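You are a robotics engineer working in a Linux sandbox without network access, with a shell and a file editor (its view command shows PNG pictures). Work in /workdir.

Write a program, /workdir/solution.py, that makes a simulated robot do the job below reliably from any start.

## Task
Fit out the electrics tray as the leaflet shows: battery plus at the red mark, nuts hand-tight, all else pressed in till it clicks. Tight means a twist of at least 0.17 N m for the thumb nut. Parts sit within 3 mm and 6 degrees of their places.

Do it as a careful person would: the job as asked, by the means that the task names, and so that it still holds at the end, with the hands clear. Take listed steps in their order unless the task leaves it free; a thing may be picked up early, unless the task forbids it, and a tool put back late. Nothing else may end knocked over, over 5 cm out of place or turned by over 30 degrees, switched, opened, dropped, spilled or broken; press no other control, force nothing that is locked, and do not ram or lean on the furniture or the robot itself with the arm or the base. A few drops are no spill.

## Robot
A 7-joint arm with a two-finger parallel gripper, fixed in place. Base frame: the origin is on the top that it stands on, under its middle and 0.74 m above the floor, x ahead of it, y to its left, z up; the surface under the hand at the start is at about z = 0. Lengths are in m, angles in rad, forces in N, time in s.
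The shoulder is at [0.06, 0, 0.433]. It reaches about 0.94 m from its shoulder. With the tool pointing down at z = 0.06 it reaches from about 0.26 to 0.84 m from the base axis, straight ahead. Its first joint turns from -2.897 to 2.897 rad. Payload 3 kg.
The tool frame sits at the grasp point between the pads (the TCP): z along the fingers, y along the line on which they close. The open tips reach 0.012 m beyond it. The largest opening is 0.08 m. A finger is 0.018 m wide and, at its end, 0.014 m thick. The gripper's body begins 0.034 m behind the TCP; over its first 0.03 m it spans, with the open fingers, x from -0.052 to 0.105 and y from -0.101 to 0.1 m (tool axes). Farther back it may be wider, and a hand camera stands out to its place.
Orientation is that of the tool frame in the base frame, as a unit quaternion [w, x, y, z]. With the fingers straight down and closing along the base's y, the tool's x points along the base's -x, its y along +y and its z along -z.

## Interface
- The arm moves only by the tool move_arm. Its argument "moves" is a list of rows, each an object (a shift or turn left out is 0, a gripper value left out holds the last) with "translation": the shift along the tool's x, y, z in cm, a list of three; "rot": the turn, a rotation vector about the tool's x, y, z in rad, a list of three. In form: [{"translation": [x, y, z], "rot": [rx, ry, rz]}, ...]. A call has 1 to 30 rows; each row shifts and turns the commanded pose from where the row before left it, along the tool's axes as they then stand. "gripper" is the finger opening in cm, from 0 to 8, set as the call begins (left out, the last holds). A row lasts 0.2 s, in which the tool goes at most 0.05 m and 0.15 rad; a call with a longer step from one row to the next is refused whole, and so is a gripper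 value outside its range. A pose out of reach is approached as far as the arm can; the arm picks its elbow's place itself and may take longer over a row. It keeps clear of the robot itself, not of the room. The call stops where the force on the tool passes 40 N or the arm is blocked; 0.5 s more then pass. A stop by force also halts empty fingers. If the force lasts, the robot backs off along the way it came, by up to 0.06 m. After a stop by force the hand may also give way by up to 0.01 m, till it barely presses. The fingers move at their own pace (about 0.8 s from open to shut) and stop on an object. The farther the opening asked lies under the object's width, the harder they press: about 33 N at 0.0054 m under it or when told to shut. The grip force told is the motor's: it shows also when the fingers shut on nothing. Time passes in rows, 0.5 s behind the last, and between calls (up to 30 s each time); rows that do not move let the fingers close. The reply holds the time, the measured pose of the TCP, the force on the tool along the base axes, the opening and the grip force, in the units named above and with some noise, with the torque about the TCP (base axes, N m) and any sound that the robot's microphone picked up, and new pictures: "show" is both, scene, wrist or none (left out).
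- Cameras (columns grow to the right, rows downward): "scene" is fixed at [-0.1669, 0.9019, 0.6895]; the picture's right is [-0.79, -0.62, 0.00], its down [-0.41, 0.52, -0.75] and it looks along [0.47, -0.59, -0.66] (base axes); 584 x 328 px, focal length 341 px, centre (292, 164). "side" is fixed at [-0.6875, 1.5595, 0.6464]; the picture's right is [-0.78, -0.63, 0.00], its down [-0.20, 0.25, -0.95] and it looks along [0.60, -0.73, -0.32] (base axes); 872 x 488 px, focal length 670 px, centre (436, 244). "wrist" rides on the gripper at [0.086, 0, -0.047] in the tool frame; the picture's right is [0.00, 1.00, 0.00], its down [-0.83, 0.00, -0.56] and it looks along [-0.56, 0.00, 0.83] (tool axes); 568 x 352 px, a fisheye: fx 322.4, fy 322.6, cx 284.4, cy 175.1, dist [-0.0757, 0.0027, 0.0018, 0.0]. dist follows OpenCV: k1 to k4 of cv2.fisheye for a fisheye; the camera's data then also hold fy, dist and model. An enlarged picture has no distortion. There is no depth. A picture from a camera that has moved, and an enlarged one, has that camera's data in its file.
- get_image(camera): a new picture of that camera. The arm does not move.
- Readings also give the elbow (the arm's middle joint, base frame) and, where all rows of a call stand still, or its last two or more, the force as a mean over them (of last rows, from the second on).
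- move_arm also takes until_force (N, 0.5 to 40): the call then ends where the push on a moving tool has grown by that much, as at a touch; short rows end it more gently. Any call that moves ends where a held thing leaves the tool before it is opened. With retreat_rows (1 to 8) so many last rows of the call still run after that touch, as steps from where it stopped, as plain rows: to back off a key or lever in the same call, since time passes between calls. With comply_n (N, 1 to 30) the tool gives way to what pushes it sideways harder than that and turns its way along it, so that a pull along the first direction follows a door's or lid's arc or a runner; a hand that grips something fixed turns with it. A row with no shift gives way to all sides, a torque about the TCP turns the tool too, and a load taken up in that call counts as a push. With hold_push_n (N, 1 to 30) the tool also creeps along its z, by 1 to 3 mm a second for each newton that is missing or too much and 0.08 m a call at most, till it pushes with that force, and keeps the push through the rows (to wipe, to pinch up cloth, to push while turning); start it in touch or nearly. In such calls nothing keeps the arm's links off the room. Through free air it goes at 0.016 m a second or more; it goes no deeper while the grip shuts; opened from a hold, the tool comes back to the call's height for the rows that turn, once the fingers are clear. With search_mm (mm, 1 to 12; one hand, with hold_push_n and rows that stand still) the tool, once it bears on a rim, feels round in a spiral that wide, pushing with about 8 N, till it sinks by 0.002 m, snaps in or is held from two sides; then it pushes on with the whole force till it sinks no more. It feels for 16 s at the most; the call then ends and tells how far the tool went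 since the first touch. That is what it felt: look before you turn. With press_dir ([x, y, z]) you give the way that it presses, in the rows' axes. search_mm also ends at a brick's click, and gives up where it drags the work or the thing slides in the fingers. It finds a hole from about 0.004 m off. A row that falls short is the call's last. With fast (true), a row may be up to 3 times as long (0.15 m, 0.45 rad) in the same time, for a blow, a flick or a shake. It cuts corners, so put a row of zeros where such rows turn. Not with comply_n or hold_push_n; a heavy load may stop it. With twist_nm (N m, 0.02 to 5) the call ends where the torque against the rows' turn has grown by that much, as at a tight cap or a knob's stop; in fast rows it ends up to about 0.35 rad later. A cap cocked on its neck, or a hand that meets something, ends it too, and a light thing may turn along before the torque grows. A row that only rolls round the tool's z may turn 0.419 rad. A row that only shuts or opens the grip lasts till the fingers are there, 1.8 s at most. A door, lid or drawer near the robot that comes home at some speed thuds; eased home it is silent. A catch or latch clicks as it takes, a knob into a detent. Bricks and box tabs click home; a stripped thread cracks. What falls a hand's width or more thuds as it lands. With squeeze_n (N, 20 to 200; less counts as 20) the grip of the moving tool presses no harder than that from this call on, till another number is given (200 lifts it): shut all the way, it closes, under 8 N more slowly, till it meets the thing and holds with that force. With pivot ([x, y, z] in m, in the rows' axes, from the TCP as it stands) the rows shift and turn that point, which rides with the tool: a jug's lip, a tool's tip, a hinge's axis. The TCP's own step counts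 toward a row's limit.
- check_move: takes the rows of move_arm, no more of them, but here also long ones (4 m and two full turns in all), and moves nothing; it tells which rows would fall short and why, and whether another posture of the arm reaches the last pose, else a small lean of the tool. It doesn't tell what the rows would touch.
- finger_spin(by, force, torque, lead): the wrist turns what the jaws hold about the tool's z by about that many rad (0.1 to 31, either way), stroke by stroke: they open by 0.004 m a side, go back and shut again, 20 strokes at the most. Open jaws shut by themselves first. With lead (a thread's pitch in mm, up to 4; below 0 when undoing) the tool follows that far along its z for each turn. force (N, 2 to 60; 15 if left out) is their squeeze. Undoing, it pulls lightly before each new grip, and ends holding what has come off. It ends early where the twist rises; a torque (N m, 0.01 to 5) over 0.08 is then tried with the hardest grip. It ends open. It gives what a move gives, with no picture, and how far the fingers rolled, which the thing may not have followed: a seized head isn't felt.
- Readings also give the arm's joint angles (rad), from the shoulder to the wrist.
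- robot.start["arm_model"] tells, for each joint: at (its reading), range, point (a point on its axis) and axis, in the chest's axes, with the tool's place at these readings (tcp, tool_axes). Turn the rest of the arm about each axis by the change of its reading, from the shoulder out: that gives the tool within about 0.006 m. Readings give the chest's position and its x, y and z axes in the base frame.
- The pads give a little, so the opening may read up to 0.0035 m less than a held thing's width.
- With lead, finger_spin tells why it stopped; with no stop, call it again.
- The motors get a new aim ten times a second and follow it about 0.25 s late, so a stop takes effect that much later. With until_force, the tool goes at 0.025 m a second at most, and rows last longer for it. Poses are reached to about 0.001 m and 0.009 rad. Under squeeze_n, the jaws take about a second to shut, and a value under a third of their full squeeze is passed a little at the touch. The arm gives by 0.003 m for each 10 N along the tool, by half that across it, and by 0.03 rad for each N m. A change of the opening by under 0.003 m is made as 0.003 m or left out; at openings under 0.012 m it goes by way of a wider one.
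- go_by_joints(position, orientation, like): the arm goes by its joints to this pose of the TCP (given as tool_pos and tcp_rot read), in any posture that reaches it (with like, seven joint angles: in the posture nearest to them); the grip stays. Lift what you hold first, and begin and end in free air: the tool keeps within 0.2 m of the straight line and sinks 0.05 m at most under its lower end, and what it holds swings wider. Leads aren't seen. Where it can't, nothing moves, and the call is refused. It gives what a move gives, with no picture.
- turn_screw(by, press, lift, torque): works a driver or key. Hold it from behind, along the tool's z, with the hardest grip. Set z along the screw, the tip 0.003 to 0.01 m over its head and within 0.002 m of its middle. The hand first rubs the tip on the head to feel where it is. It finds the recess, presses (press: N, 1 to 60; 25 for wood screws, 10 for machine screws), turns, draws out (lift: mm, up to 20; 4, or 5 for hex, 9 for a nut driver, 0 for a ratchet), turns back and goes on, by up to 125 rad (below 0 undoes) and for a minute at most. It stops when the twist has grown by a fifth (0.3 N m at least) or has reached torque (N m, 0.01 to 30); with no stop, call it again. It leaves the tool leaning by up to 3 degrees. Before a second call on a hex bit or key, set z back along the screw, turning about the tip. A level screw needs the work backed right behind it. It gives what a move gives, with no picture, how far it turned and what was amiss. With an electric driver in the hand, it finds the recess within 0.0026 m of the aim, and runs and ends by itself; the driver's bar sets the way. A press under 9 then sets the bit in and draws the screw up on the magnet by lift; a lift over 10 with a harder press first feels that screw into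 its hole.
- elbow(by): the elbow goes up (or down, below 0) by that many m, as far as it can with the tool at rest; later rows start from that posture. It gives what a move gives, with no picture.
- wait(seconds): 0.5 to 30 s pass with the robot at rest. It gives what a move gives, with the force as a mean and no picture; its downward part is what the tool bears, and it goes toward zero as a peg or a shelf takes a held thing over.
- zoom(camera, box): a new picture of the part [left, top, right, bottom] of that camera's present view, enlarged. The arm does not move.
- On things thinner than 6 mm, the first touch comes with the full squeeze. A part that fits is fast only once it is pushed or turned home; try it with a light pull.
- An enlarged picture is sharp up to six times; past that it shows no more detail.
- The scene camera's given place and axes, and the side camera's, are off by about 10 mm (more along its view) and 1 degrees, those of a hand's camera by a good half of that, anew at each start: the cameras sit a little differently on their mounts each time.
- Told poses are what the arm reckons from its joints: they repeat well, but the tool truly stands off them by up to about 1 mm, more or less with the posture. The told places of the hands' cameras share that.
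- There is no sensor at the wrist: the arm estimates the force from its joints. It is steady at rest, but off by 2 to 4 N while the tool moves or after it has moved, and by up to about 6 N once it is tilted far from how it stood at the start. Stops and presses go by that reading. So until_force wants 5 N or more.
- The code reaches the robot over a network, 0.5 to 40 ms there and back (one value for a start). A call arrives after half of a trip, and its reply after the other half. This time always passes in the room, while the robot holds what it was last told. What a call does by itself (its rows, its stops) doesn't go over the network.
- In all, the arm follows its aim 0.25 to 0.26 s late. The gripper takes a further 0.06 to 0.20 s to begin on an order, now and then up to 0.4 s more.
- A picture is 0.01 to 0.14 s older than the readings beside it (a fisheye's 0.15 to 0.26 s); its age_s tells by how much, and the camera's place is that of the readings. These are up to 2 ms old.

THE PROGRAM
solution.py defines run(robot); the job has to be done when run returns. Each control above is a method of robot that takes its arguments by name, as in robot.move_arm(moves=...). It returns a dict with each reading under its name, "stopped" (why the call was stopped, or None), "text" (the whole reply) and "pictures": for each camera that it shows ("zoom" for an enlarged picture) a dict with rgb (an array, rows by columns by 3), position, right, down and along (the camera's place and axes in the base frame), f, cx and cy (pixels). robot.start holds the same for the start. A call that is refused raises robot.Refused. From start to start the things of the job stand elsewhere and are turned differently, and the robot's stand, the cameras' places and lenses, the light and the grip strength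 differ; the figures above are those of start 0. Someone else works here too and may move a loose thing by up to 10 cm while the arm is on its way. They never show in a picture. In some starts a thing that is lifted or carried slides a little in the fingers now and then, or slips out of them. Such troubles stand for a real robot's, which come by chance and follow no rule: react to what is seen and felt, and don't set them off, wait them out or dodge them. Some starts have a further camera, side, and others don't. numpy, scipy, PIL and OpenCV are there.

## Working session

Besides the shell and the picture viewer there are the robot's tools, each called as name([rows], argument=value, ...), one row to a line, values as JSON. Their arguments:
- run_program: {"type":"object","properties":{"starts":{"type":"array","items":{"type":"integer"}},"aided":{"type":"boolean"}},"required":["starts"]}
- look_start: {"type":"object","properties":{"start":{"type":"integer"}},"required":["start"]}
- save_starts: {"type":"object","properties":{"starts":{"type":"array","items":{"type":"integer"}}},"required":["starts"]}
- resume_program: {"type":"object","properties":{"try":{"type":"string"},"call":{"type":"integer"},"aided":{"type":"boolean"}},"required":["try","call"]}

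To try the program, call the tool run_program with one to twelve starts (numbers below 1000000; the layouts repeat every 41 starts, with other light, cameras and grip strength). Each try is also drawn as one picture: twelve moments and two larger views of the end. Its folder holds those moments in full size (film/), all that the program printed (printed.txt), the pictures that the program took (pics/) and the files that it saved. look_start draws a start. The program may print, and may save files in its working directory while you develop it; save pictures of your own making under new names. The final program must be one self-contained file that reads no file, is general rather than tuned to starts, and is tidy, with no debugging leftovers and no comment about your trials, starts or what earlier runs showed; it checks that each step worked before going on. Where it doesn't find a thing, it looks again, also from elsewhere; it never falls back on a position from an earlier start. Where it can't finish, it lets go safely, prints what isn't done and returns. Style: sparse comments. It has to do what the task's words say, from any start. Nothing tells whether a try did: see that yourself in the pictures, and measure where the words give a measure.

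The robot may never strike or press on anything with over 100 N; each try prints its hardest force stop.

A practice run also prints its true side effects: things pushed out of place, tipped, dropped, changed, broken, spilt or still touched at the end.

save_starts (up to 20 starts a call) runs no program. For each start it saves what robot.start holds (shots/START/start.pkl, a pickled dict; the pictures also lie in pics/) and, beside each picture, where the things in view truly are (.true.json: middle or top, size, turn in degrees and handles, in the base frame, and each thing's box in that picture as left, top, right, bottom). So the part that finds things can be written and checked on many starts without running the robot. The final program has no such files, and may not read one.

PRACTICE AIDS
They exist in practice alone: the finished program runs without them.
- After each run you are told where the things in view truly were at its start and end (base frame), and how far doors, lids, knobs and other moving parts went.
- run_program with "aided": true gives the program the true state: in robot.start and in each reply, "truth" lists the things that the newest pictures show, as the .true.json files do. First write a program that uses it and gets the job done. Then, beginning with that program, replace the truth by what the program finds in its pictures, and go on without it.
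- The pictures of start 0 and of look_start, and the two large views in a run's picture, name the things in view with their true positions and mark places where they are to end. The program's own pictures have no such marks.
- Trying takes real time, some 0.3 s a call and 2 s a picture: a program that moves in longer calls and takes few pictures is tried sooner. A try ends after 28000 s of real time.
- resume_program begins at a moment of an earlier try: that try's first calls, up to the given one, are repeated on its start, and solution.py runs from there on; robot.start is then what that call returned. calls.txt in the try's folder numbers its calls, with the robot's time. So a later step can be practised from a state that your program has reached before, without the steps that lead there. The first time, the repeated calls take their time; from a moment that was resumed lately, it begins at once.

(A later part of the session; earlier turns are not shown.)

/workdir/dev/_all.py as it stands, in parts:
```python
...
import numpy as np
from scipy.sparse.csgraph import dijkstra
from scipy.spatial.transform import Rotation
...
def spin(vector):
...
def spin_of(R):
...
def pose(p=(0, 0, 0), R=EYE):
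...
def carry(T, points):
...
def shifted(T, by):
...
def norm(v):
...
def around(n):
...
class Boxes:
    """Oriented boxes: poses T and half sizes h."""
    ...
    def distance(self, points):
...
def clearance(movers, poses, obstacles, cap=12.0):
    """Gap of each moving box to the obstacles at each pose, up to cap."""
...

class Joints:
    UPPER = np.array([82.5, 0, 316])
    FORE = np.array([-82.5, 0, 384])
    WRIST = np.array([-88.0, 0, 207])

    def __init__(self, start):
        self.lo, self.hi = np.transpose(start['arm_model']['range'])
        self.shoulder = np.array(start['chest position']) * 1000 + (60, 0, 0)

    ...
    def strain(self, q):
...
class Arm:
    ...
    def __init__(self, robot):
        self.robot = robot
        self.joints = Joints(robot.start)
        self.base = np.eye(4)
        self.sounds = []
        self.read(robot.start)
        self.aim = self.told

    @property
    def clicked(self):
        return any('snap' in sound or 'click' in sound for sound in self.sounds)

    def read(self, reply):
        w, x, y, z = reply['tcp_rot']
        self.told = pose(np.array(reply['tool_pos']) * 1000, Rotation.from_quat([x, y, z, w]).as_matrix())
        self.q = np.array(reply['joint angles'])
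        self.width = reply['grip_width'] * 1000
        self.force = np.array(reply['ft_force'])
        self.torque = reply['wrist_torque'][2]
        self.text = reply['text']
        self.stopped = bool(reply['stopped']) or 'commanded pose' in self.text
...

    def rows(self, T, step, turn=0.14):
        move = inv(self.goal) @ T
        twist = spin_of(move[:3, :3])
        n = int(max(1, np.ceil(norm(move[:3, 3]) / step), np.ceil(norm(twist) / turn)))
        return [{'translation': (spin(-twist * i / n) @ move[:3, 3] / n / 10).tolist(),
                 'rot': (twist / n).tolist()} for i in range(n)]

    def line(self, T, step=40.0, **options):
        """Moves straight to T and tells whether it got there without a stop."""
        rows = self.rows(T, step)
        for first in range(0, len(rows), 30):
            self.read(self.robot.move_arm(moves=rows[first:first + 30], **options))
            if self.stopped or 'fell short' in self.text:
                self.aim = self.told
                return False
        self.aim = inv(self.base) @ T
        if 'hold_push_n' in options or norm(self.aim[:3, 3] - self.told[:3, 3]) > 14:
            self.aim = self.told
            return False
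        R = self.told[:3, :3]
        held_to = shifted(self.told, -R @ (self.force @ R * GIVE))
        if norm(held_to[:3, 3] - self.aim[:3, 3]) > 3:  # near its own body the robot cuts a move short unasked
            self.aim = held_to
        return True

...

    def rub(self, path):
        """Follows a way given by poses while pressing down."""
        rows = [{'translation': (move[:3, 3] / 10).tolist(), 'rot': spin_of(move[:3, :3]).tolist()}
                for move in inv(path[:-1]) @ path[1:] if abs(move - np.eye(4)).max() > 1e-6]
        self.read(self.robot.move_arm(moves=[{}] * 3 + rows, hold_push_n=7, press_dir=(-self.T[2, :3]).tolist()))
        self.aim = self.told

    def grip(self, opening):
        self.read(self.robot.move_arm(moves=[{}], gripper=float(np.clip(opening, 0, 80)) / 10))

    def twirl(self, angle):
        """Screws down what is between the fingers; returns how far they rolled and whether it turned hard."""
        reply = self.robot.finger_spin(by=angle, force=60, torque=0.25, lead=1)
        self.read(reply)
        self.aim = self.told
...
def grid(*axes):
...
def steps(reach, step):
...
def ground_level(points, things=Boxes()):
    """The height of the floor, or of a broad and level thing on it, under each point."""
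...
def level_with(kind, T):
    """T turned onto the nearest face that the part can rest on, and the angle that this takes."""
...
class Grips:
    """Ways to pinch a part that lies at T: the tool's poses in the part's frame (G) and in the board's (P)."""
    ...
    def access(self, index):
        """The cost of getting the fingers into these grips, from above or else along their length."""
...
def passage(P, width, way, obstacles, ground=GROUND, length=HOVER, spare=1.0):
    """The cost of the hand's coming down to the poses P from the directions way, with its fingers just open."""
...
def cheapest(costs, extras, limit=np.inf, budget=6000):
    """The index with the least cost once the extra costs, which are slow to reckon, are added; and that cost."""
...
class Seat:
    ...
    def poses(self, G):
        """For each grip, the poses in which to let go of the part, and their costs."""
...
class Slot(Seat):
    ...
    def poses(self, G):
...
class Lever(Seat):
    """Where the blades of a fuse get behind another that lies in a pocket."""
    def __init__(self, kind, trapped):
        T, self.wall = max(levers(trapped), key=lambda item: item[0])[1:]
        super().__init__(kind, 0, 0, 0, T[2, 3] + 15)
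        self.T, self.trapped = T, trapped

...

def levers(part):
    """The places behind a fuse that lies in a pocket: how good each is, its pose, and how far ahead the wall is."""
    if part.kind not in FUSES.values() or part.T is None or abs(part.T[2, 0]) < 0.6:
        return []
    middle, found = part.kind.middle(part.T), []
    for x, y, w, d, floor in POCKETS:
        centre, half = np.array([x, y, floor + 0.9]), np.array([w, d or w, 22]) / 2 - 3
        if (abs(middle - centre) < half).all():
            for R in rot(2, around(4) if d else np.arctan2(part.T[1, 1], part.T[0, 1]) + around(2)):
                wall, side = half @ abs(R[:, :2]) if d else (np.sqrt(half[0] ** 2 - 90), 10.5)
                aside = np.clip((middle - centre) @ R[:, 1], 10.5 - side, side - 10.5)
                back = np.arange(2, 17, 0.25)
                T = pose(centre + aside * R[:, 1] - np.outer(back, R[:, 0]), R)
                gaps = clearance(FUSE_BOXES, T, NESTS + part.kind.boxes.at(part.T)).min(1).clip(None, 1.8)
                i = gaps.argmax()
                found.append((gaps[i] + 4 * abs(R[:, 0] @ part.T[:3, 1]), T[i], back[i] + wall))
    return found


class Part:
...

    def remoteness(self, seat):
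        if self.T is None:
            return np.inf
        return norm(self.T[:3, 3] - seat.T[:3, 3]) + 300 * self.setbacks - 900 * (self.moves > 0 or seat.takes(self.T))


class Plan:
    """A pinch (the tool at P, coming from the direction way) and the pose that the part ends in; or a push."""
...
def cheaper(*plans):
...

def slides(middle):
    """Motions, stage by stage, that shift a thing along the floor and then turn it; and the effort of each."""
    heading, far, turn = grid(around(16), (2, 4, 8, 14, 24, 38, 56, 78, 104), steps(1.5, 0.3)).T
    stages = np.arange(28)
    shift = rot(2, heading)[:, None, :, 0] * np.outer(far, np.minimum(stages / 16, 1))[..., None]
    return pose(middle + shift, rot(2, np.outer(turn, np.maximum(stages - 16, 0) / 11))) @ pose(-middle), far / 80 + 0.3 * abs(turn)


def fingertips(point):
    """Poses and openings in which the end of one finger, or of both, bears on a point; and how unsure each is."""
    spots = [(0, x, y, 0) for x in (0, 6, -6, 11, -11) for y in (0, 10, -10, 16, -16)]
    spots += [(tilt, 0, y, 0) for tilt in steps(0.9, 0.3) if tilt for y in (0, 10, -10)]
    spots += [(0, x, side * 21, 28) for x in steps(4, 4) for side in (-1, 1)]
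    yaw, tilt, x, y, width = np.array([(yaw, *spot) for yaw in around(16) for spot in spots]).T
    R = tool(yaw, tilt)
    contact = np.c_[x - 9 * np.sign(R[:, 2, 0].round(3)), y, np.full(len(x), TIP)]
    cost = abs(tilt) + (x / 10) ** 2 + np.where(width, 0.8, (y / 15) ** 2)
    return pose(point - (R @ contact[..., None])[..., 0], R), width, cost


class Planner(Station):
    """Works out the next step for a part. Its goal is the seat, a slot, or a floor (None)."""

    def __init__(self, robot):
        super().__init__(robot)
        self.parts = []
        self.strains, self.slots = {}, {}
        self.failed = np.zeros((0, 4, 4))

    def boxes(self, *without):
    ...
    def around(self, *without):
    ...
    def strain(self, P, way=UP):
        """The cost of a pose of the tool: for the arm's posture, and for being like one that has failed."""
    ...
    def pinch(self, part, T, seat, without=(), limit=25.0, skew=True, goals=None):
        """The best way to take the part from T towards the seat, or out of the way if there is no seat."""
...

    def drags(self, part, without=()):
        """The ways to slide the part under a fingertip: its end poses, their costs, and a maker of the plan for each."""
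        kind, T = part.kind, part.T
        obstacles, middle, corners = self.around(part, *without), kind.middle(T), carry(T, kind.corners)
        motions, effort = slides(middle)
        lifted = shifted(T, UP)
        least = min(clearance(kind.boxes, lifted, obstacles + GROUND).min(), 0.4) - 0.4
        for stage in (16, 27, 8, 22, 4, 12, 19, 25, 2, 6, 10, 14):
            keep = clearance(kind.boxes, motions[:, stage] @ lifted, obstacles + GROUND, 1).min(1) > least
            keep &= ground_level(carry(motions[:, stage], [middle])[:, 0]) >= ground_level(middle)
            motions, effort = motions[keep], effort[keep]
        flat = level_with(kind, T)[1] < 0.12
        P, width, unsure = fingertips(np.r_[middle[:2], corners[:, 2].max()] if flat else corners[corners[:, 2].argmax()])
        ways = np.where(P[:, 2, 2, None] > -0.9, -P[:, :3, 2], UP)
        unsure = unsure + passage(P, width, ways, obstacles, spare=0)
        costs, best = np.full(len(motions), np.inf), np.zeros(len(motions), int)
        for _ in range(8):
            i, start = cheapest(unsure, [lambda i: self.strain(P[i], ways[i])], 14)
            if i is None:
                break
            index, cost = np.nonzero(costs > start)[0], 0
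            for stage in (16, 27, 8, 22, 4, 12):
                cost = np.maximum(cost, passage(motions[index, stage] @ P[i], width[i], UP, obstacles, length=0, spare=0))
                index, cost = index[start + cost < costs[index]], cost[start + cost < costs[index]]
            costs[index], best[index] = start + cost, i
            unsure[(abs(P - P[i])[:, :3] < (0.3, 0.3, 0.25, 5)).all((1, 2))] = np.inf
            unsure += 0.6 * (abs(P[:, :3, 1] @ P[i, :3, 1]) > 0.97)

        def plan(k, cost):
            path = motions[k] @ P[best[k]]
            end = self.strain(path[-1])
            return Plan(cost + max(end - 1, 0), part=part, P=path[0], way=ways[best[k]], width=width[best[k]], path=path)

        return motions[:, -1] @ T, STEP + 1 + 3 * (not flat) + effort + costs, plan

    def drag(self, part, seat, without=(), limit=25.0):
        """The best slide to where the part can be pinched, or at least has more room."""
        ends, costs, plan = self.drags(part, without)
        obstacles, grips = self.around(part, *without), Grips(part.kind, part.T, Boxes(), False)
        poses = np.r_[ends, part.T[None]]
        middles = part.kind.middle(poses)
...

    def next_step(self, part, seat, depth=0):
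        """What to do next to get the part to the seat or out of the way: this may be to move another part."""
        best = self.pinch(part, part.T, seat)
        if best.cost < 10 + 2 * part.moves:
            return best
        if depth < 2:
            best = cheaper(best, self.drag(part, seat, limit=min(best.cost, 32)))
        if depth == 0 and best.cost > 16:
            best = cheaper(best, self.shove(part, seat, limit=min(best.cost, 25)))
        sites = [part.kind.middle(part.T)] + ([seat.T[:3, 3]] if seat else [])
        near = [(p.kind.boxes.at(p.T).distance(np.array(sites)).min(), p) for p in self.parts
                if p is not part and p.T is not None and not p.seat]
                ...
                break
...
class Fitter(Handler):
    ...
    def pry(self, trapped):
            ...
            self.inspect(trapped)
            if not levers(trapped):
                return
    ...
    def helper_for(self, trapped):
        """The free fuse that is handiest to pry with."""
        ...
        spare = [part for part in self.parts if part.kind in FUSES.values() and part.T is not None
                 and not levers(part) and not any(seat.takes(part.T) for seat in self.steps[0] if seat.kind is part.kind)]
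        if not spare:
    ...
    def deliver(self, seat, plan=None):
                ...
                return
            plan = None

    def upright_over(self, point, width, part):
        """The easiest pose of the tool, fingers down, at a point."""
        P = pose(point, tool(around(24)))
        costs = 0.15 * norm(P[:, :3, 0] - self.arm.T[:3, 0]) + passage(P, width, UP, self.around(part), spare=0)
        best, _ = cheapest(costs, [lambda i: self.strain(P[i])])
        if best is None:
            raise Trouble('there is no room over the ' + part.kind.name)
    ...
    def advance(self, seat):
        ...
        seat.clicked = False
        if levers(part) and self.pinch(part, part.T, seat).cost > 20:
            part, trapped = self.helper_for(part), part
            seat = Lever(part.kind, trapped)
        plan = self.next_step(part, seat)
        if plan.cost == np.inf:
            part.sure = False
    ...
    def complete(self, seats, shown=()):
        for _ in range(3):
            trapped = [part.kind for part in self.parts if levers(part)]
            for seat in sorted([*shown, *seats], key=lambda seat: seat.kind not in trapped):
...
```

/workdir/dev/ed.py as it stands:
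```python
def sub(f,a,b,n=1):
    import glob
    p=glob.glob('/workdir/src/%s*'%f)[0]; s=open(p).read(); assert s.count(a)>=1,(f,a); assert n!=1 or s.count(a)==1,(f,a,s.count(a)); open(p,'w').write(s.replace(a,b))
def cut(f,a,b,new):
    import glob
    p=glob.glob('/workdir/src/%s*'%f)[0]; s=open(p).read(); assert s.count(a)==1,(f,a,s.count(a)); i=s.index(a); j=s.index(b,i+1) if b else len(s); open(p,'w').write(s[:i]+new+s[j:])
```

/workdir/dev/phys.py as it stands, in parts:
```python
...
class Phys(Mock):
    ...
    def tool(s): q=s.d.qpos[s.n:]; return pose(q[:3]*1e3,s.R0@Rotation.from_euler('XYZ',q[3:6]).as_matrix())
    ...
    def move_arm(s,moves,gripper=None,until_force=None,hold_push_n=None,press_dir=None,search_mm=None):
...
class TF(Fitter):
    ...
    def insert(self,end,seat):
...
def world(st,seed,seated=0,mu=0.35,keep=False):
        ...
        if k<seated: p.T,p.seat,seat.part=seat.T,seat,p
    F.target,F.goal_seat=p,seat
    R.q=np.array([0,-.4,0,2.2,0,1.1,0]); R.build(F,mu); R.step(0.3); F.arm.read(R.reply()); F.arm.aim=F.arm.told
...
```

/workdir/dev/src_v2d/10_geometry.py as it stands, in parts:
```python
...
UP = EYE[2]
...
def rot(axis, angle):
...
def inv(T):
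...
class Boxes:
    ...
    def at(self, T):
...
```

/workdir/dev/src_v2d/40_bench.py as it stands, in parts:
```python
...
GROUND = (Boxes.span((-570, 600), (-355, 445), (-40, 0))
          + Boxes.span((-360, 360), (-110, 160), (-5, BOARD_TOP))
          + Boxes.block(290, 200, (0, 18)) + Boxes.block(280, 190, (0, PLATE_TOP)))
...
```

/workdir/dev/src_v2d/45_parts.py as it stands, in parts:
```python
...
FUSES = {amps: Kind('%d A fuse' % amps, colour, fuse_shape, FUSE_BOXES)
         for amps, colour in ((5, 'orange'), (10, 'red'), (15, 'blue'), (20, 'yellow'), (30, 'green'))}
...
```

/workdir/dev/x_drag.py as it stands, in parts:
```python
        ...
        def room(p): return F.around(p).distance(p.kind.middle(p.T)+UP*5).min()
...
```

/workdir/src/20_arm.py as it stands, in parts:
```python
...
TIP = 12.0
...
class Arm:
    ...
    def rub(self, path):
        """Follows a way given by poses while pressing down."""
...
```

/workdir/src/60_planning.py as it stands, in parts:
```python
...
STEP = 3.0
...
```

```bash
cd /workdir/dev; cat drops.py; python3 drops.py 044 040 | cut -c1-220 | head -70
```

```text
import re,sys,glob,numpy as np
for f in sum([sorted(glob.glob('/workdir/runs/%s*/log.txt'%a)) for a in sys.argv[1:]],[]):
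    L=open(f).read().split('\n'); out=[]; picks=0; seq=''
    for i,l in enumerate(L):
        m=re.match(r'\s*(\d+)\s+(\d+) pick Plan\(([\d.]+) (.*?) P=\[(.*?)\]/y(-?\d+),t(-?\d+) (\S+) w(\d+)',l)
        if m: cur=m
        m=re.match(r'\s*(\d+)\s+(\d+) = True',l)
        if m and 'descend' in ''.join(L[i-6:i]) and not any('insert' in x or 'park' in x for x in L[i-1:i]):
            pass
        m=re.match(r'\s*(\d+)\s+(\d+) +descend',l)
        if m: td=int(m[2])
        if 'left the tool' in l and ' . ' in l:
            m=re.match(r'\s*(\d+)\s+(\d+) +\. (\w+) \[(.*?)\]',l); p=np.array(m[4].split(),float)
            nx=next((re.search(r'seek .* Find\(\[(.*?)\]',x) for x in L[i:i+60] if re.search(r'seek .* Find\(\[(.*?)\]',x)),None)
            q=np.array(nx[1].split(),float) if nx else p*np.nan
            P=np.array(cur[5].split(),float)
            print(f.split('/')[-2][-8:],m[1],cur[4][:9],'w'+cur[9],m[3],'dt',int(m[2])-td,'from',P.round(),'at',p.round(),'->',q.round(),'%.0f'%np.hypot(*(q-p)[:2]))
    print(f.split('/')[-2], 'picks',sum(bool(re.match(r'\s*\d+\s+\d+ pick ',l)) for l in L),'slipped',sum('slipped from' in l and l.count('!')==1 and re.match(r'\s*\d+\s+\d+ !',l) is not None for l in L))
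start104 102 30 A fuse w19 move dt 4 from [ -57. -207.   16.] at [ -59. -207.   50.] -> [ -29. -291.    2.] 89
start104 250 30 A fuse w19 move dt 6 from [ -8. -48.  52.] at [-10. -48.  73.] -> [ 25. -47.  28.] 34
start104 344 20 A fuse w19 go_b dt 8 from [375. 115.  14.] at [388. 142.  94.] -> [404.  65.   2.] 79
start104 369 20 A fuse w19 go_b dt 7 from [412.  61.  15.] at [304. 152. 128.] -> [232. 260.  11.] 129
start104 571 15 A fuse w19 go_b dt 10 from [288.  47.  25.] at [  8. -10. 127.] -> [-19. -24.  28.] 30
044_start104 picks 28 slipped 2
044_start118 picks 35 slipped 0
_start43 71 5 A fuse w19 go_b dt 13 from [336. 188.  16.] at [-107.  -46.  151.] -> [ -66. -128.    2.] 92
_start43 592 5 A fuse w5 go_b dt 25 from [-39. -48.  52.] at [338.  51.  94.] -> [347.  58.  18.] 11
_start43 698 5 A fuse w5 go_b dt 11 from [-56. -47.  52.] at [287. 112. 106.] -> [243. 139.  11.] 52
_start43 1675 20 A fuse w5 go_b dt 5 from [206. -10.  36.] at [186. -13.  70.] -> [196. -14.  15.] 10
_start43 1747 20 A fuse w5 go_b dt 16 from [185. -10.  36.] at [327.  57. 106.] -> [278. 119.  18.] 79
044_start43 picks 68 slipped 4
_start49 97 10 A fuse w5 go_b dt 25 from [242. -10.  36.] at [230. 104. 138.] -> [235. 101.  11.] 6
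_start49 510 10 A fuse w19 go_b dt 8 from [234.  97.  25.] at [ 82. 117. 148.] -> [ 88. 120.  11.] 7
_start49 763 5 A fuse w19 go_b dt 11 from [-245.  -82.   25.] at [278.  80. 117.] -> [239.  76.  10.] 39
_start49 1093 30 A fuse w19 go_b dt 10 from [338.  24.  25.] at [-117.   66.  184.] -> [-90.  51.  27.] 31
044_start49 picks 47 slipped 0
_start57 93 20 A fuse w5 move dt 4 from [212. -10.  37.] at [254.  48.  46.] -> [254.  46.  16.] 2
_start57 155 5 A fuse w5 go_b dt 15 from [273. -10.  36.] at [284.  88.  98.] -> [274.  85.  18.] 11
_start57 200 5 A fuse w5 move dt 5 from [267.  84.  36.] at [259.  52.  52.] -> [258.  43.  19.] 8
_start57 439 10 A fuse w5 go_b dt 8 from [335. -10.  36.] at [349.  54.  79.] -> [353.  45.  11.] 10
_start57 633 10 A fuse w19 go_b dt 9 from [444. 176.  15.] at [349.  29.  71.] -> [350.  50.  12.] 21
_start57 716 10 A fuse w5 go_b dt 34 from [331. -10.  36.] at [-63. -37. 107.] -> [-75. -26.  28.] 17
_start57 767 20 A fuse w5 go_b dt 10 from [197.  35.  24.] at [190.  52.  42.] -> [100. -20.  34.] 116
_start57 983 10 A fuse w5 move dt 54 from [-48. -44.  52.] at [-49. -47.  74.] -> [-48. -44.  38.] 3
_start57 1410 5 A fuse w19 go_b dt 6 from [-241. -238.   16.] at [-240. -210.   61.] -> [-228. -232.    2.] 25
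_start57 1444 5 A fuse w19 go_b dt 6 from [-232. -224.   15.] at [-223. -217.   75.] -> [-252. -242.    2.] 38
044_start57 picks 100 slipped 5
_start67 103 30 A fuse w5 go_b dt 10 from [303.  -0.  35.] at [ -8. -58.  74.] -> [  0. -40.  38.] 20
044_start67 picks 49 slipped 0
_start79 191 30 A fuse w5 go_b dt 106 from [-76. -48.  52.] at [-165.  194.  487.] -> [-229.  206.    2.] 65
_start79 495 15 A fuse w19 go_b dt 12 from [388.  36.  14.] at [-234.  -85.   42.] -> [-235.  -84.   12.] 1
044_start79 picks 19 slipped 0
_start80 292 5 A fuse w19 move dt 13 from [-181. -139.   16.] at [-89. -48.  67.] -> [-77. -44.  34.] 13
_start80 401 5 A fuse w5 go_b dt 7 from [-77. -48.  52.] at [115.  86. 272.] -> [57. 80. 28.] 58
_start80 453 5 A fuse w19 go_b dt 8 from [445. 182.  16.] at [248. 200. 244.] -> [253. 176.   2.] 25
_start80 475 20 A fuse w19 move dt 4 from [238.  92.  23.] at [238.  93.  59.] -> [236.  95.  11.] 3
_start80 519 20 A fuse w19 go_b dt 13 from [440. 128.  16.] at [-47. -45. 151.] -> [-39. -25.  27.] 21
_start80 580 5 A fuse w5 go_b dt 8 from [-44. -48.  53.] at [282.  56. 110.] -> [288.  60.  12.] 7
_start80 715 10 A fuse w5 go_b dt 6 from [-36. -48.  52.] at [-16. -27. 146.] -> [206. 161.  10.] 290
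044_start80 picks 44 slipped 4
_start81 343 20 A fuse w5 go_b dt 8 from [-80. -47.  52.] at [-88. -44. 131.] -> [-57. -21.  28.] 39
_start81 424 20 A fuse w19 move dt 13 from [-184.  -21.   24.] at [-107.  -47.   66.] -> [-99. -48.  36.] 9
_start81 756 fuse cove w34 move dt 12 from [-245. -240.   18.] at [-79. -57. 109.] -> [ -96. -157.   11.] 101
_start81 900 flasher w28 go_b dt 6 from [321.  54.  42.] at [ 86.  53. 134.] -> [161.   8.  23.] 87
044_start81 picks 47 slipped 1
044_start86 picks 48 slipped 0
040_start41 picks 37 slipped 0
040_start45 picks 20 slipped 1
_start46 676 flasher w28 move dt 4 from [453. 121.  18.] at [453. 122.  53.] -> [482. 114.  14.] 30
_start46 721 flasher w28 go_b dt 6 from [446. 182.  33.] at [413. 189.  76.] -> [404. 140.  14.] 51
_start46 746 flasher w28 go_b dt 9 from [399. 137.  21.] at [424. 164.  46.] -> [417. 164.  14.] 7
040_start46 picks 37 slipped 1
_start47 194 20 A fuse w5 go_b dt 38 from [211. -10.  34.] at [-78. -45. 200.] -> [-78. -40.  34.] 5
_start47 231 20 A fuse w5 move dt 9 from [-78. -40.  50.] at [-28. -48.  67.] -> [-36. -48.  38.] 9
_start47 818 relay w30 go_b dt 6 from [-264.  -38.   30.] at [-261.  -64.   72.] -> [-269.  -56.   21.] 12
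_start47 960 regulator w42 go_b dt 7 from [300. 115.  38.] at [254. 104.  84.] -> [267. 109.  28.] 15
_start47 1055 ignition  w22 go_b dt 6 from [440. 120.  42.] at [204. 125. 103.] -> [255. 140.  35.] 53
040_start47 picks 41 slipped 1
_start50 137 30 A fuse w19 go_b dt 10 from [ -80. -148.   16.] at [-108.  -48.   70.] -> [-98. -47.  34.] 10
_start50 662 5 A fuse w19 go_b dt 9 from [-98. -48.  52.] at [-123.  -28.  138.] -> [-127.  -13.   28.] 16
040_start50 picks 40 slipped 0
_start52 354 10 A fuse w19 go_b dt 6 from [-96. -48.  52.] at [-61. -27.  95.] -> [-72.   3.  27.] 32
_start52 450 10 A fuse w19 go_b dt 11 from [-96. -48.  52.] at [-79.  -4. 133.] -> [-69.  -9.  28.] 11
_start52 577 15 A fuse w19 go_b dt 11 from [-177. -207.   16.] at [183.  -9. 116.] -> [156. -11.  11.] 28
_start52 698 10 A fuse w19 go_b dt 6 from [286. 138.  26.] at [286. 138.  60.] -> [292. 148.  12.] 12
040_start52 picks 54 slipped 0
_start53 119 30 A fuse w19 move dt 14 from [ -73. -225.   15.] at [-107.  -48.   53.] -> [-97. -47.  33.] 11
_start53 517 10 A fuse w19 go_b dt 7 from [399. 159.  16.] at [294. 188. 194.] -> [266.  94.  18.] 98
```

```bash
cd /workdir/dev; grep -n "^def \|^class " ../src/30_seeing.py ../src/47_search.py; sed -n '/^def ground_level/,/^def /p;/^def level_with/,/^def /p;/^def grid/,/^def /p;/^def steps/,/^def /p' ../src/47_search.py ../src/30_seeing.py | head -60; cat x_drag.py | head -50
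```

```text
../src/30_seeing.py:3:class Shape:
../src/30_seeing.py:106:def sample(image, uv):
../src/30_seeing.py:113:class View:
../src/30_seeing.py:176:def tone(rgb, colour):
../src/30_seeing.py:188:def belief(tones):
../src/30_seeing.py:192:class Patch:
../src/30_seeing.py:319:def align(shape, patches, place, spread, reaches, x=None):
../src/30_seeing.py:347:def fit(shape, patches, T, spread, reaches, centre=np.zeros(3)):
../src/30_seeing.py:352:def support(shape, patches, T):
../src/30_seeing.py:369:def snugness(shape, patch, T, tolerance):
../src/30_seeing.py:377:def grid(*axes):
../src/30_seeing.py:381:def steps(reach, step):
../src/47_search.py:7:class Find:
../src/47_search.py:21:def ground_level(points, things=Boxes()):
../src/47_search.py:29:def level_with(kind, T):
../src/47_search.py:41:def refine(kind, patches, T, resting, reach=None, rise=0.5):
../src/47_search.py:50:def settle(kind, patches, T, reach=None):
../src/47_search.py:61:def patches_round(kind, views, centre, radius, blockers):
../src/47_search.py:68:def colour_votes(kind, views, points, ignored):
../src/47_search.py:89:def best_few(kind, patches, rotations, middles, count):
../src/47_search.py:107:def best_of(kind, finds, known):
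../src/47_search.py:112:def search_among(kind, views, places, middles, known, sure=0.75):
../src/47_search.py:129:def floor_of(region, step, things=Boxes()):
../src/47_search.py:134:def search_near(kind, views, centre, reach, known, sure=0.75):
../src/47_search.py:141:def search_by_colour(kind, views, region, known):
../src/47_search.py:159:def search_by_outline(kind, views, region, known):
../src/47_search.py:178:def search(kind, views, region, known):
def ground_level(points, things=Boxes()):
    """The height of the floor, or of a broad and level thing on it, under each point."""
    broad = (things.T[:, 2, 2] > 0.99) & (things.h.min(1) > 11) & (things.h[:, 0] > 50) & (things.T[:, 2, 3] < 80)
    floors = GROUND + Boxes(things.T[broad], things.h[broad])
    inside = (abs(floors.local(points)) <= floors.h)[..., :2].all(-1)
    return (inside * (floors.T[:, 2, 3] + floors.h[:, 2])).max(-1)


def level_with(kind, T):
def level_with(kind, T):
    """T turned onto the nearest face that the part can rest on, and the angle that this takes."""
    ups = kind.rests[:, 2]
    if kind.round:
        ups = np.array([UP, -UP, unit(T[2, :3] * (1, 1, 0))])
    else:
        ups = np.r_[ups, -ups]
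    up = T[:3, :3] @ ups[(ups @ T[2, :3]).argmax()]
    angle = angle_between(up, UP)
    return moved(T, np.r_[0, 0, 0, unit(np.cross(up, UP)) * angle], kind.centre), angle


def refine(kind, patches, T, resting, reach=None, rise=0.5):
def grid(*axes):
    return np.array(list(itertools.product(*axes)), float)


def steps(reach, step):
def steps(reach, step):
    return np.arange(-round(reach / step), round(reach / step) + 1) * step



def HOOK(S,log):
    def work(F):
        F.prepare(); arm=F.arm
        c=[p for p in F.parts if p.kind in FUSES.values() and p.T is not None and abs(p.T[2,0])>0.95]
        def room(p): return F.around(p).distance(p.kind.middle(p.T)+UP*5).min()
        c=[p for p in c if room(p)>28 and F.strain(pose(p.kind.middle(p.T)+UP*15,tool(np.arctan2(*(p.kind.middle(p.T)-arm.base[:3,3])[1::-1]))))<1]
        c.sort(key=lambda p:-room(p))
        on=[[p for p in c if (p.T[2,3]>8)==b][:1] for b in (True,False)]
        trials=[(0,0,3,15,0),(0,0,8,-15,0),(0,0,20,15,0),(0,0,-6,-15,0),(0,0,8,0,.6),(.25,0,8,15,0),(.25,0,8,-15,0),(.15,1,6,15,0),(0,2,6,-15,0)]
        for p in on[0]+on[1]:
          for tilt,mode,force,far,turn in trials:
            try:
                if not p.sure or p is not F.inspected: F.inspect(p)
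                if p.T is None: F.hunt(p); F.inspect(p)
                if abs(p.T[2,0])<0.9: log('NOT LYING'); break
                T0=p.T; body=p.kind.middle(T0); top=body[2]+2.4
                d=unit(T0[:3,1]*(1,1,0)); 
                best=None
                for s in (1,-1):
                    R=tool(np.arctan2(s*d[1],s*d[0]),tilt)
                    st=F.strain(pose(body+UP*15,R))
                    if best is None or st<best[0]: best=(st,R)
                R=best[1]; low=min([R@np.array([x,0,TIP]) for x in(-9,9)],key=lambda v:v[2]) if tilt else R@np.array([0,0,TIP])
                h=unit((R@np.array([0,0,TIP])-low)*(1,1,0)) if tilt else unit(R[:,0]*(1,1,0))
                at=body*(1,1,0)+UP*top
                if mode==1: at=at-h*(9.5+3)-UP*0.4
                if mode==2: at=at+h*12
                P=pose(at-low,R)
                arm.grip(0); F.hover(P); short=F.descend(P,gap=4,past=3)
                a=arm.T
                goal=pose(arm.goal[:3,3]+h*far,rot(2,turn)@arm.goal[:3,:3])
                if force>0:
                    rows=[{}]*3+arm.rows(goal,2.5,0.06)
                    r=F.robot.move_arm(moves=rows,hold_push_n=force,press_dir=(-arm.T[2,:3]).tolist()); arm.read(r); arm.aim=arm.told
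                else:
                    arm.nudge(-UP*0.5); rows=arm.rows(shifted(goal,-UP*0.5),2.5,0.06); r=F.robot.move_arm(moves=rows); arm.read(r); arm.aim=arm.told
                b=arm.T; F.withdraw()
                F.note(p,shifted(T0,(b-a)[:3,3]*(.6,.6,0)),False); F.inspect(p)
                if p.T is None: log('RESULT lost'); continue
                print_=log
                log('RESULT z%.0f'%T0[2,3],(tilt,mode,force,far,turn),'short %.1f'%short,'F',np.array(r['ft_force']),'tool',(b-a)[:3,3]@h,'fuse %.1f side %.1f'%((p.kind.middle(p.T)-body)@h,(p.kind.middle(p.T)-body)@np.cross(UP,h)),'turn',np.degrees(spin_of(p.T[:3,:3]@T0[:3,:3].T)))
            except Trouble as e: log('RESULT trouble',e); F.recover()
        raise KeyboardInterrupt
    Fitter.work=work
```

```bash
cd /workdir/dev; export OMP_NUM_THREADS=1 OPENBLAS_NUM_THREADS=1; cat > e.py <<'E'
from ed import *
sub('10_','from scipy.sparse.csgraph','from scipy.sparse import csr_matrix\nfrom scipy.sparse.csgraph')
cut('62_','def slides(middle):','def fingertips(','''class Lattice:
    """Motions of a thing along the floor, shifts and turns, with the steps between them."""

    def __init__(self, middle, turn):
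        line = np.cumsum((2, 2, 2, 3, 3, 3, 4, 4, 5, 5, 6, 6, 7, 7, 8, 8, 8, 8))
        line = np.r_[-line[::-1], 0, line]
        cells = grid(line, line, steps(turn, 0.28))
        i = np.arange(len(cells)).reshape(len(line), len(line), -1)
        pairs = ((i[:-1], i[1:]), (i[:, :-1], i[:, 1:]), (i[..., :-1], i[..., 1:]),
                 (i[:-1, :-1], i[1:, 1:]), (i[1:, :-1], i[:-1, 1:]))
        self.a, self.b = (np.concatenate([side.ravel() for side in sides]) for sides in zip(*pairs))
        self.effort = norm((cells[self.a] - cells[self.b]) / (80, 80, 3))
        self.motions = pose(middle + cells * (1, 1, 0), rot(2, cells[:, 2])) @ pose(-middle)
        self.start = len(cells) // 2

    def spread(self, rough):
        """The least effort to reach each motion over cells this rough, and the cell before it on that way."""
        effort = self.effort * (1 + rough[self.a] + rough[self.b])
        keep = effort < np.inf
        graph = csr_matrix((effort[keep], (self.a[keep], self.b[keep])), (len(rough),) * 2)
        return dijkstra(graph, False, self.start, return_predecessors=True)


''')
cut('62_','def fingertips(','class Planner','''def fingertips(point):
    """Poses and openings in which the end of one finger, or of both, bears on a point; and how unsure each is."""
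    spots = [(0, x, y, 0) for x in (0, 6, -6, 11, -11) for y in (0, 4, -4, 10, -10, 16, -16)]
    spots += [(tilt, 0, y, 0) for tilt in steps(0.9, 0.3) if tilt for y in steps(10, 2.5)]
    spots += [(0, x, side * y, 28) for x in steps(4, 4) for y in (18, 21, 24) for side in (-1, 1)]
    yaw, tilt, x, y, width = np.array([(yaw, *spot) for yaw in around(24) for spot in spots]).T
    R = tool(yaw, tilt)
    contact = np.c_[x - 9 * np.sign(R[:, 2, 0].round(3)), y, np.full(len(x), TIP)]
    cost = abs(tilt) + (x / 10) ** 2 + np.where(width, 0.8 + (abs(y) - 21) ** 2 / 40, (y / 15) ** 2)
    return pose(point - (R @ contact[..., None])[..., 0], R), width, cost


''')
cut('62_','    def drags(self','    def next_step(','''    def drags(self, part, without=()):
        """Ways to slide the part under a fingertip: its end poses, their costs, and a maker of the plan for each."""
        kind, T = part.kind, part.T
        obstacles, middle, corners = self.around(part, *without), kind.middle(T), carry(T, kind.corners)
        lattice = Lattice(middle, 1.68 * (kind.radius < 18))
        motions = lattice.motions
        gaps = clearance(kind.boxes, motions @ shifted(T, 1.5 * UP), obstacles + GROUND, 1).min(1)
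        rough = 1 - gaps + min(gaps[lattice.start], 0)
        rough[(rough > 2) | (ground_level(carry(motions, [middle])[:, 0]) < ground_level(middle))] = np.inf
        cells = np.nonzero(lattice.spread(rough.clip(0))[0] < np.inf)[0]
        flat, size = level_with(kind, T)[1] < 0.12, np.ptp(kind.corners, axis=0)
        tall = np.ptp(corners[:, 2]) > np.delete(size, abs(T[2, :3]).argmax()).min()
        P, width, unsure = fingertips(np.r_[middle[:2], corners[:, 2].max()] if flat else corners[corners[:, 2].argmax()])
        ways = np.where(P[:, 2, 2, None] > -0.9, -P[:, :3, 2], UP)
        unsure = unsure + passage(P, width, ways, obstacles, spare=0)
        costs, trees = np.full(len(motions), np.inf), {}
        best = np.zeros(len(motions), int)
        for _ in range(8):
            i, start = cheapest(unsure, [lambda i: self.strain(P[i], ways[i])], 14)
            if i is None:
                break
            tight = np.full(len(motions), np.inf)
            tight[cells] = passage(motions[cells] @ P[i], width[i], UP, obstacles, length=0, spare=0)
            effort, trees[i] = lattice.spread(tight + rough.clip(0))
            best[start + effort < costs], costs = i, np.minimum(costs, start + effort)
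            if (costs[cells] < start + 3).mean() > 0.5 and len(trees) > 1:
                break
            unsure[(abs(P - P[i])[:, :3] < (0.3, 0.3, 0.25, 5)).all((1, 2))] = np.inf
            unsure += 0.6 * (abs(P[:, :3, 1] @ P[i, :3, 1]) > 0.97)
        cells = np.random.default_rng(0).permutation(cells[costs[cells] < np.inf])[:1500]

        def plan(k, cost):
            way, i = [cells[k]], best[cells[k]]
            while way[0] != lattice.start:
                way.insert(0, trees[i][way[0]])
            path = motions[way] @ P[i]
            return Plan(cost + max(self.strain(path[-1]) - 1, 0), part=part, P=P[i], way=ways[i], width=width[i], path=path)

        return motions[cells] @ T, STEP + 1 + 3 * (tall or not flat) + costs[cells], plan

    def cramp(self, part, poses, obstacles):
        """A rough measure of how hard it is to pinch the part at each of the poses."""
        grips, middles = Grips(part.kind, part.T, Boxes(), False), part.kind.middle(poses)
        costs = grips.cost + grips.access(np.arange(len(grips.G)))
        order = np.argsort(costs)
        order = order[np.sort(np.unique(np.round(3 * grips.G[order, :3, 1:3]), axis=0, return_index=True)[1])]
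        least = np.full(len(poses), 10.0)
        for i in order[:30]:
            k = np.nonzero(least > costs[i] + 0.5)[0]
            P = poses[k] @ grips.G[i]
            least[k] = np.minimum(least[k], grips.cost[i] + passage(P, grips.width[i], -P[:, :3, 2], obstacles))
        reach = norm(middles[:, :2] - self.arm.base[:2, 3])
        return (least + 60 / np.clip(obstacles.distance(middles).min(1) - part.kind.core.min(), 12, 70)
                + 400 / np.clip(self.scenery.distance(middles + 50 * UP).min(1), 10, 150)
                + np.maximum(abs(reach - 520) - 180, 0) / 20)

    def drag(self, part, seat, without=(), limit=25.0):
        """The best slide to where the part can be pinched, or at least has more room."""
        ends, costs, plan = self.drags(part, without)
        if costs.min(initial=np.inf) > limit:
            return Plan()
        cramp = self.cramp(part, np.r_[ends, part.T[None]], self.around(part, *without))
        rank, best = costs + cramp[:-1], Plan(limit)
        for _ in range(4):
            k = rank.argmin()
            move = plan(k, costs[k]) if rank[k] < np.inf else Plan()
            if move.cost < best.cost:
                onward = self.pinch(part, ends[k], seat, without, min(best.cost - move.cost, 15), skew=False).cost
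                move.cost += min(onward, 17 if cramp[k] < cramp[-1] - 1 else np.inf)
                best = cheaper(best, move)
            rank[(abs(ends - ends[k])[:, :3] < (0.5, 0.5, 0.5, 15)).all((1, 2))] = np.inf
        return best if best.cost < limit else Plan()

    def make_way(self, part):
        """A slide that leaves more room for a lever behind a fuse in a pocket, if it needs that."""
        def merit(T):
            return max((found[0] for found in levers(part.kind, T)), default=-np.inf)

        ends, costs, plan = self.drags(part) if merit(part.T) < 4.9 else ([], [], None)
        gains = np.array([merit(T) for T in ends[:400]]) - merit(part.T)
        if gains.max(initial=0) < 0.5:
            return None
        k = np.where(gains > 0.5, costs[:400] - 4 * gains, np.inf).argmin()
        return plan(k, costs[k])

''')
sub('62_','''def levers(part):
    """The places behind a fuse that lies in a pocket: how good each is, its pose, and how far ahead the wall is."""
    if part.kind not in FUSES.values() or part.T is None or abs(part.T[2, 0]) < 0.6:
        return []
    middle, found = part.kind.middle(part.T), []''','''def levers(kind, lying):
    """The places behind a fuse that lies in a pocket: how good each is, its pose, and how far ahead the wall is."""
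    if kind not in FUSES.values() or lying is None or abs(lying[2, 0]) < 0.6:
        return []
    middle, found = carry(lying, [9.5 * UP])[0], []''')
sub('62_','np.arctan2(part.T[1, 1], part.T[0, 1]) + around(2)','np.arctan2(lying[1, 1], lying[0, 1]) + around(2)')
sub('62_','NESTS + part.kind.boxes.at(part.T))','NESTS + kind.boxes.at(lying))')
sub('62_','abs(R[:, 0] @ part.T[:3, 1])','abs(R[:, 0] @ lying[:3, 1])')
sub('62_','max(levers(trapped),','max(levers(trapped.kind, trapped.T),')
sub('62_','''    def remoteness(self, seat):''','''    @property
    def trapped(self):
        return bool(levers(self.kind, self.T))

    def remoteness(self, seat):''')
sub('80_','if not levers(trapped):','if not trapped.trapped:')
sub('80_','and not levers(part) and','and not part.trapped and')
sub('80_','if levers(part)]','if part.trapped]')
sub('80_','''        if levers(part) and self.pinch(part, part.T, seat).cost > 20:
            part, trapped = self.helper_for(part), part
            seat = Lever(part.kind, trapped)
        plan = self.next_step(part, seat)
''','''        plan = None
        if part.trapped and self.pinch(part, part.T, seat).cost > 20:
            plan = self.make_way(part)
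            if not plan:
                part, seat = self.helper_for(part), part
                seat = Lever(part.kind, seat)
        plan = plan or self.next_step(part, seat)
''')
cut('20_','    def rub(self','    def grip(','''    def rub(self, path):
        """Follows a way given by poses while pressing down."""
        rows = [{}] * 3
        for move in inv(path[:-1]) @ path[1:]:
            twist = spin_of(move[:3, :3])
            count = int(np.ceil(max(norm(move[:3, 3]) / 6.5, norm(twist) / 0.145)))
            rows += straight_rows(move, count)
        for first in range(0, len(rows), 30):
            self.read(self.robot.move_arm(moves=rows[first:first + 30], hold_push_n=7, press_dir=(-self.T[2, :3]).tolist()))
            if self.stopped or 'fell short' in self.text:
                break
        self.aim = self.told

''')
cut('20_','    def rows(self','    def line(','')
sub('20_','rows = self.rows(T, step)','rows = rows_of(inv(self.goal) @ T, step)')
cut('20_','        rows = [{}] * 3\n','        for first in range(0, len(rows), 30):\n            self.read(self.robot.move_arm(moves=rows[first:first + 30], hold','''        rows = sum([rows_of(move, 6.5) for move in inv(path[:-1]) @ path[1:]], [{}] * 3)
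''')
sub('20_','class Joints:','''def rows_of(move, step):
    """The rows that make a move in a straight line."""
    twist = spin_of(move[:3, :3])
    n = int(max(1, np.ceil(norm(move[:3, 3]) / step), np.ceil(norm(twist) / 0.145)))
    return [{'translation': (spin(-twist * i / n) @ move[:3, 3] / n / 10).tolist(), 'rot': (twist / n).tolist()}
            for i in range(n)]


class Joints:''')
E
python3 e.py; sed -i 's/        if p is self.target: raise Done(.ok.)/        if p is self.target or p.kind is self.target.kind: raise Done("ok")/; s/^    F.target,F.goal_seat=p,seat/    F.target,F.goal_seat=p,seat\n    for o in F.parts: o.setbacks=3*(o is not p and o.kind is p.kind)/' phys.py; time BUDGET=60 python3 phys.py 0,2,11,36,75,81 & sleep 2; BUDGET=60 python3 phys.py 64,35,48,3,17,58; wait
```

```text
64 NOWAY [  45 -215    2] n1.00 z0.00 4s picks 0 F0 !no way !no way !no way -> [  45 -215    2] n1.00 z0.00
35 ok [-10  52  27] n1.00 z0.00 4s picks 3 F8 drag+17[-12   6]-96:17 drag+0[-33   2]-32:14 +35w19>floor:8 +45w19>Slot:4 -25w19>Seat:2 
48 ok [-6 19 27] n1.00 z0.00 3s picks 2 F8 drag+0[ 45 -67]-16:10 +60w19>Slot:3 -25w19>Seat:2 
3 ok [-72  24  31] n0.00 z-1.00 9s picks 3 F40 drag+0[-67 -45]+0:18 drag+0[  4 -19]+0:13 +0w19>floor:8 +45w19>Slot:4 +20w19>Seat:2 
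0 ok [211 -43  11] n1.00 z0.00 31s picks 4 F25 -15w19>floor:17 (replan) -15w19>floor:22 !fingers missed 15 A [fuse]drag+52[45 12]+0:30 drag+34[-33   0]-32:11 +35w19>floor:9 !15 A fuse slipped +30w19>Slot:5 -25w19>Seat:2 
2 ok [-65  50  27] n1.00 z0.00 4s picks 3 F7 drag+0[12  6]+16:16 +40w19>floor:12 +45w19>Slot:4 -25w19>Seat:2 
17 STUCK [194  56  11] n1.00 z0.00 15s picks 0 F0 !nothing to !nothing to !nothing to !nothing to !nothing to !nothing to !nothing to !nothing to !nothing to !nothing to !nothing to !nothing to !nothing to !nothing to -> [194  56  11] n1.00 z0.00
11 NOWAY [10 20 27] n1.00 z0.00 2s picks 0 F0 !no way !no way !no way -> [10 20 27] n1.00 z0.00
36 ok [-37  59  31] n0.00 z-1.00 11s picks 3 F10 drag+0[0 0]-16:24 drag+0[-28  -2]-96:17 drag+0[0 0]+16:14 +30w19>floor:9 +45w19>Slot:4 -25w19>Seat:2 
75 NOWAY [-86  61  27] n1.00 z0.00 3s picks 0 F0 !no way !no way !no way -> [-86  61  27] n1.00 z0.00
81 NOWAY [-86  61  27] n1.00 z0.00 5s picks 0 F0 !no way !no way !no way -> [-86  61  27] n1.00 z0.00
58 TIME [ 98 -40  31] n0.73 z-0.68 62s picks 6 F9 [10 A]+0w19>floor:7 [10 A]+0w19>floor:7 [10 A]+0w19>floor:9 [5 A ]+0w19>floor:8 [5 A ]+0w19>floor:7 [5 A ]+0w19>floor:9 -> [ 98 -40  31] n0.73 z-0.68
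real	0m56.426s
user	0m55.539s
sys	0m0.583s
```

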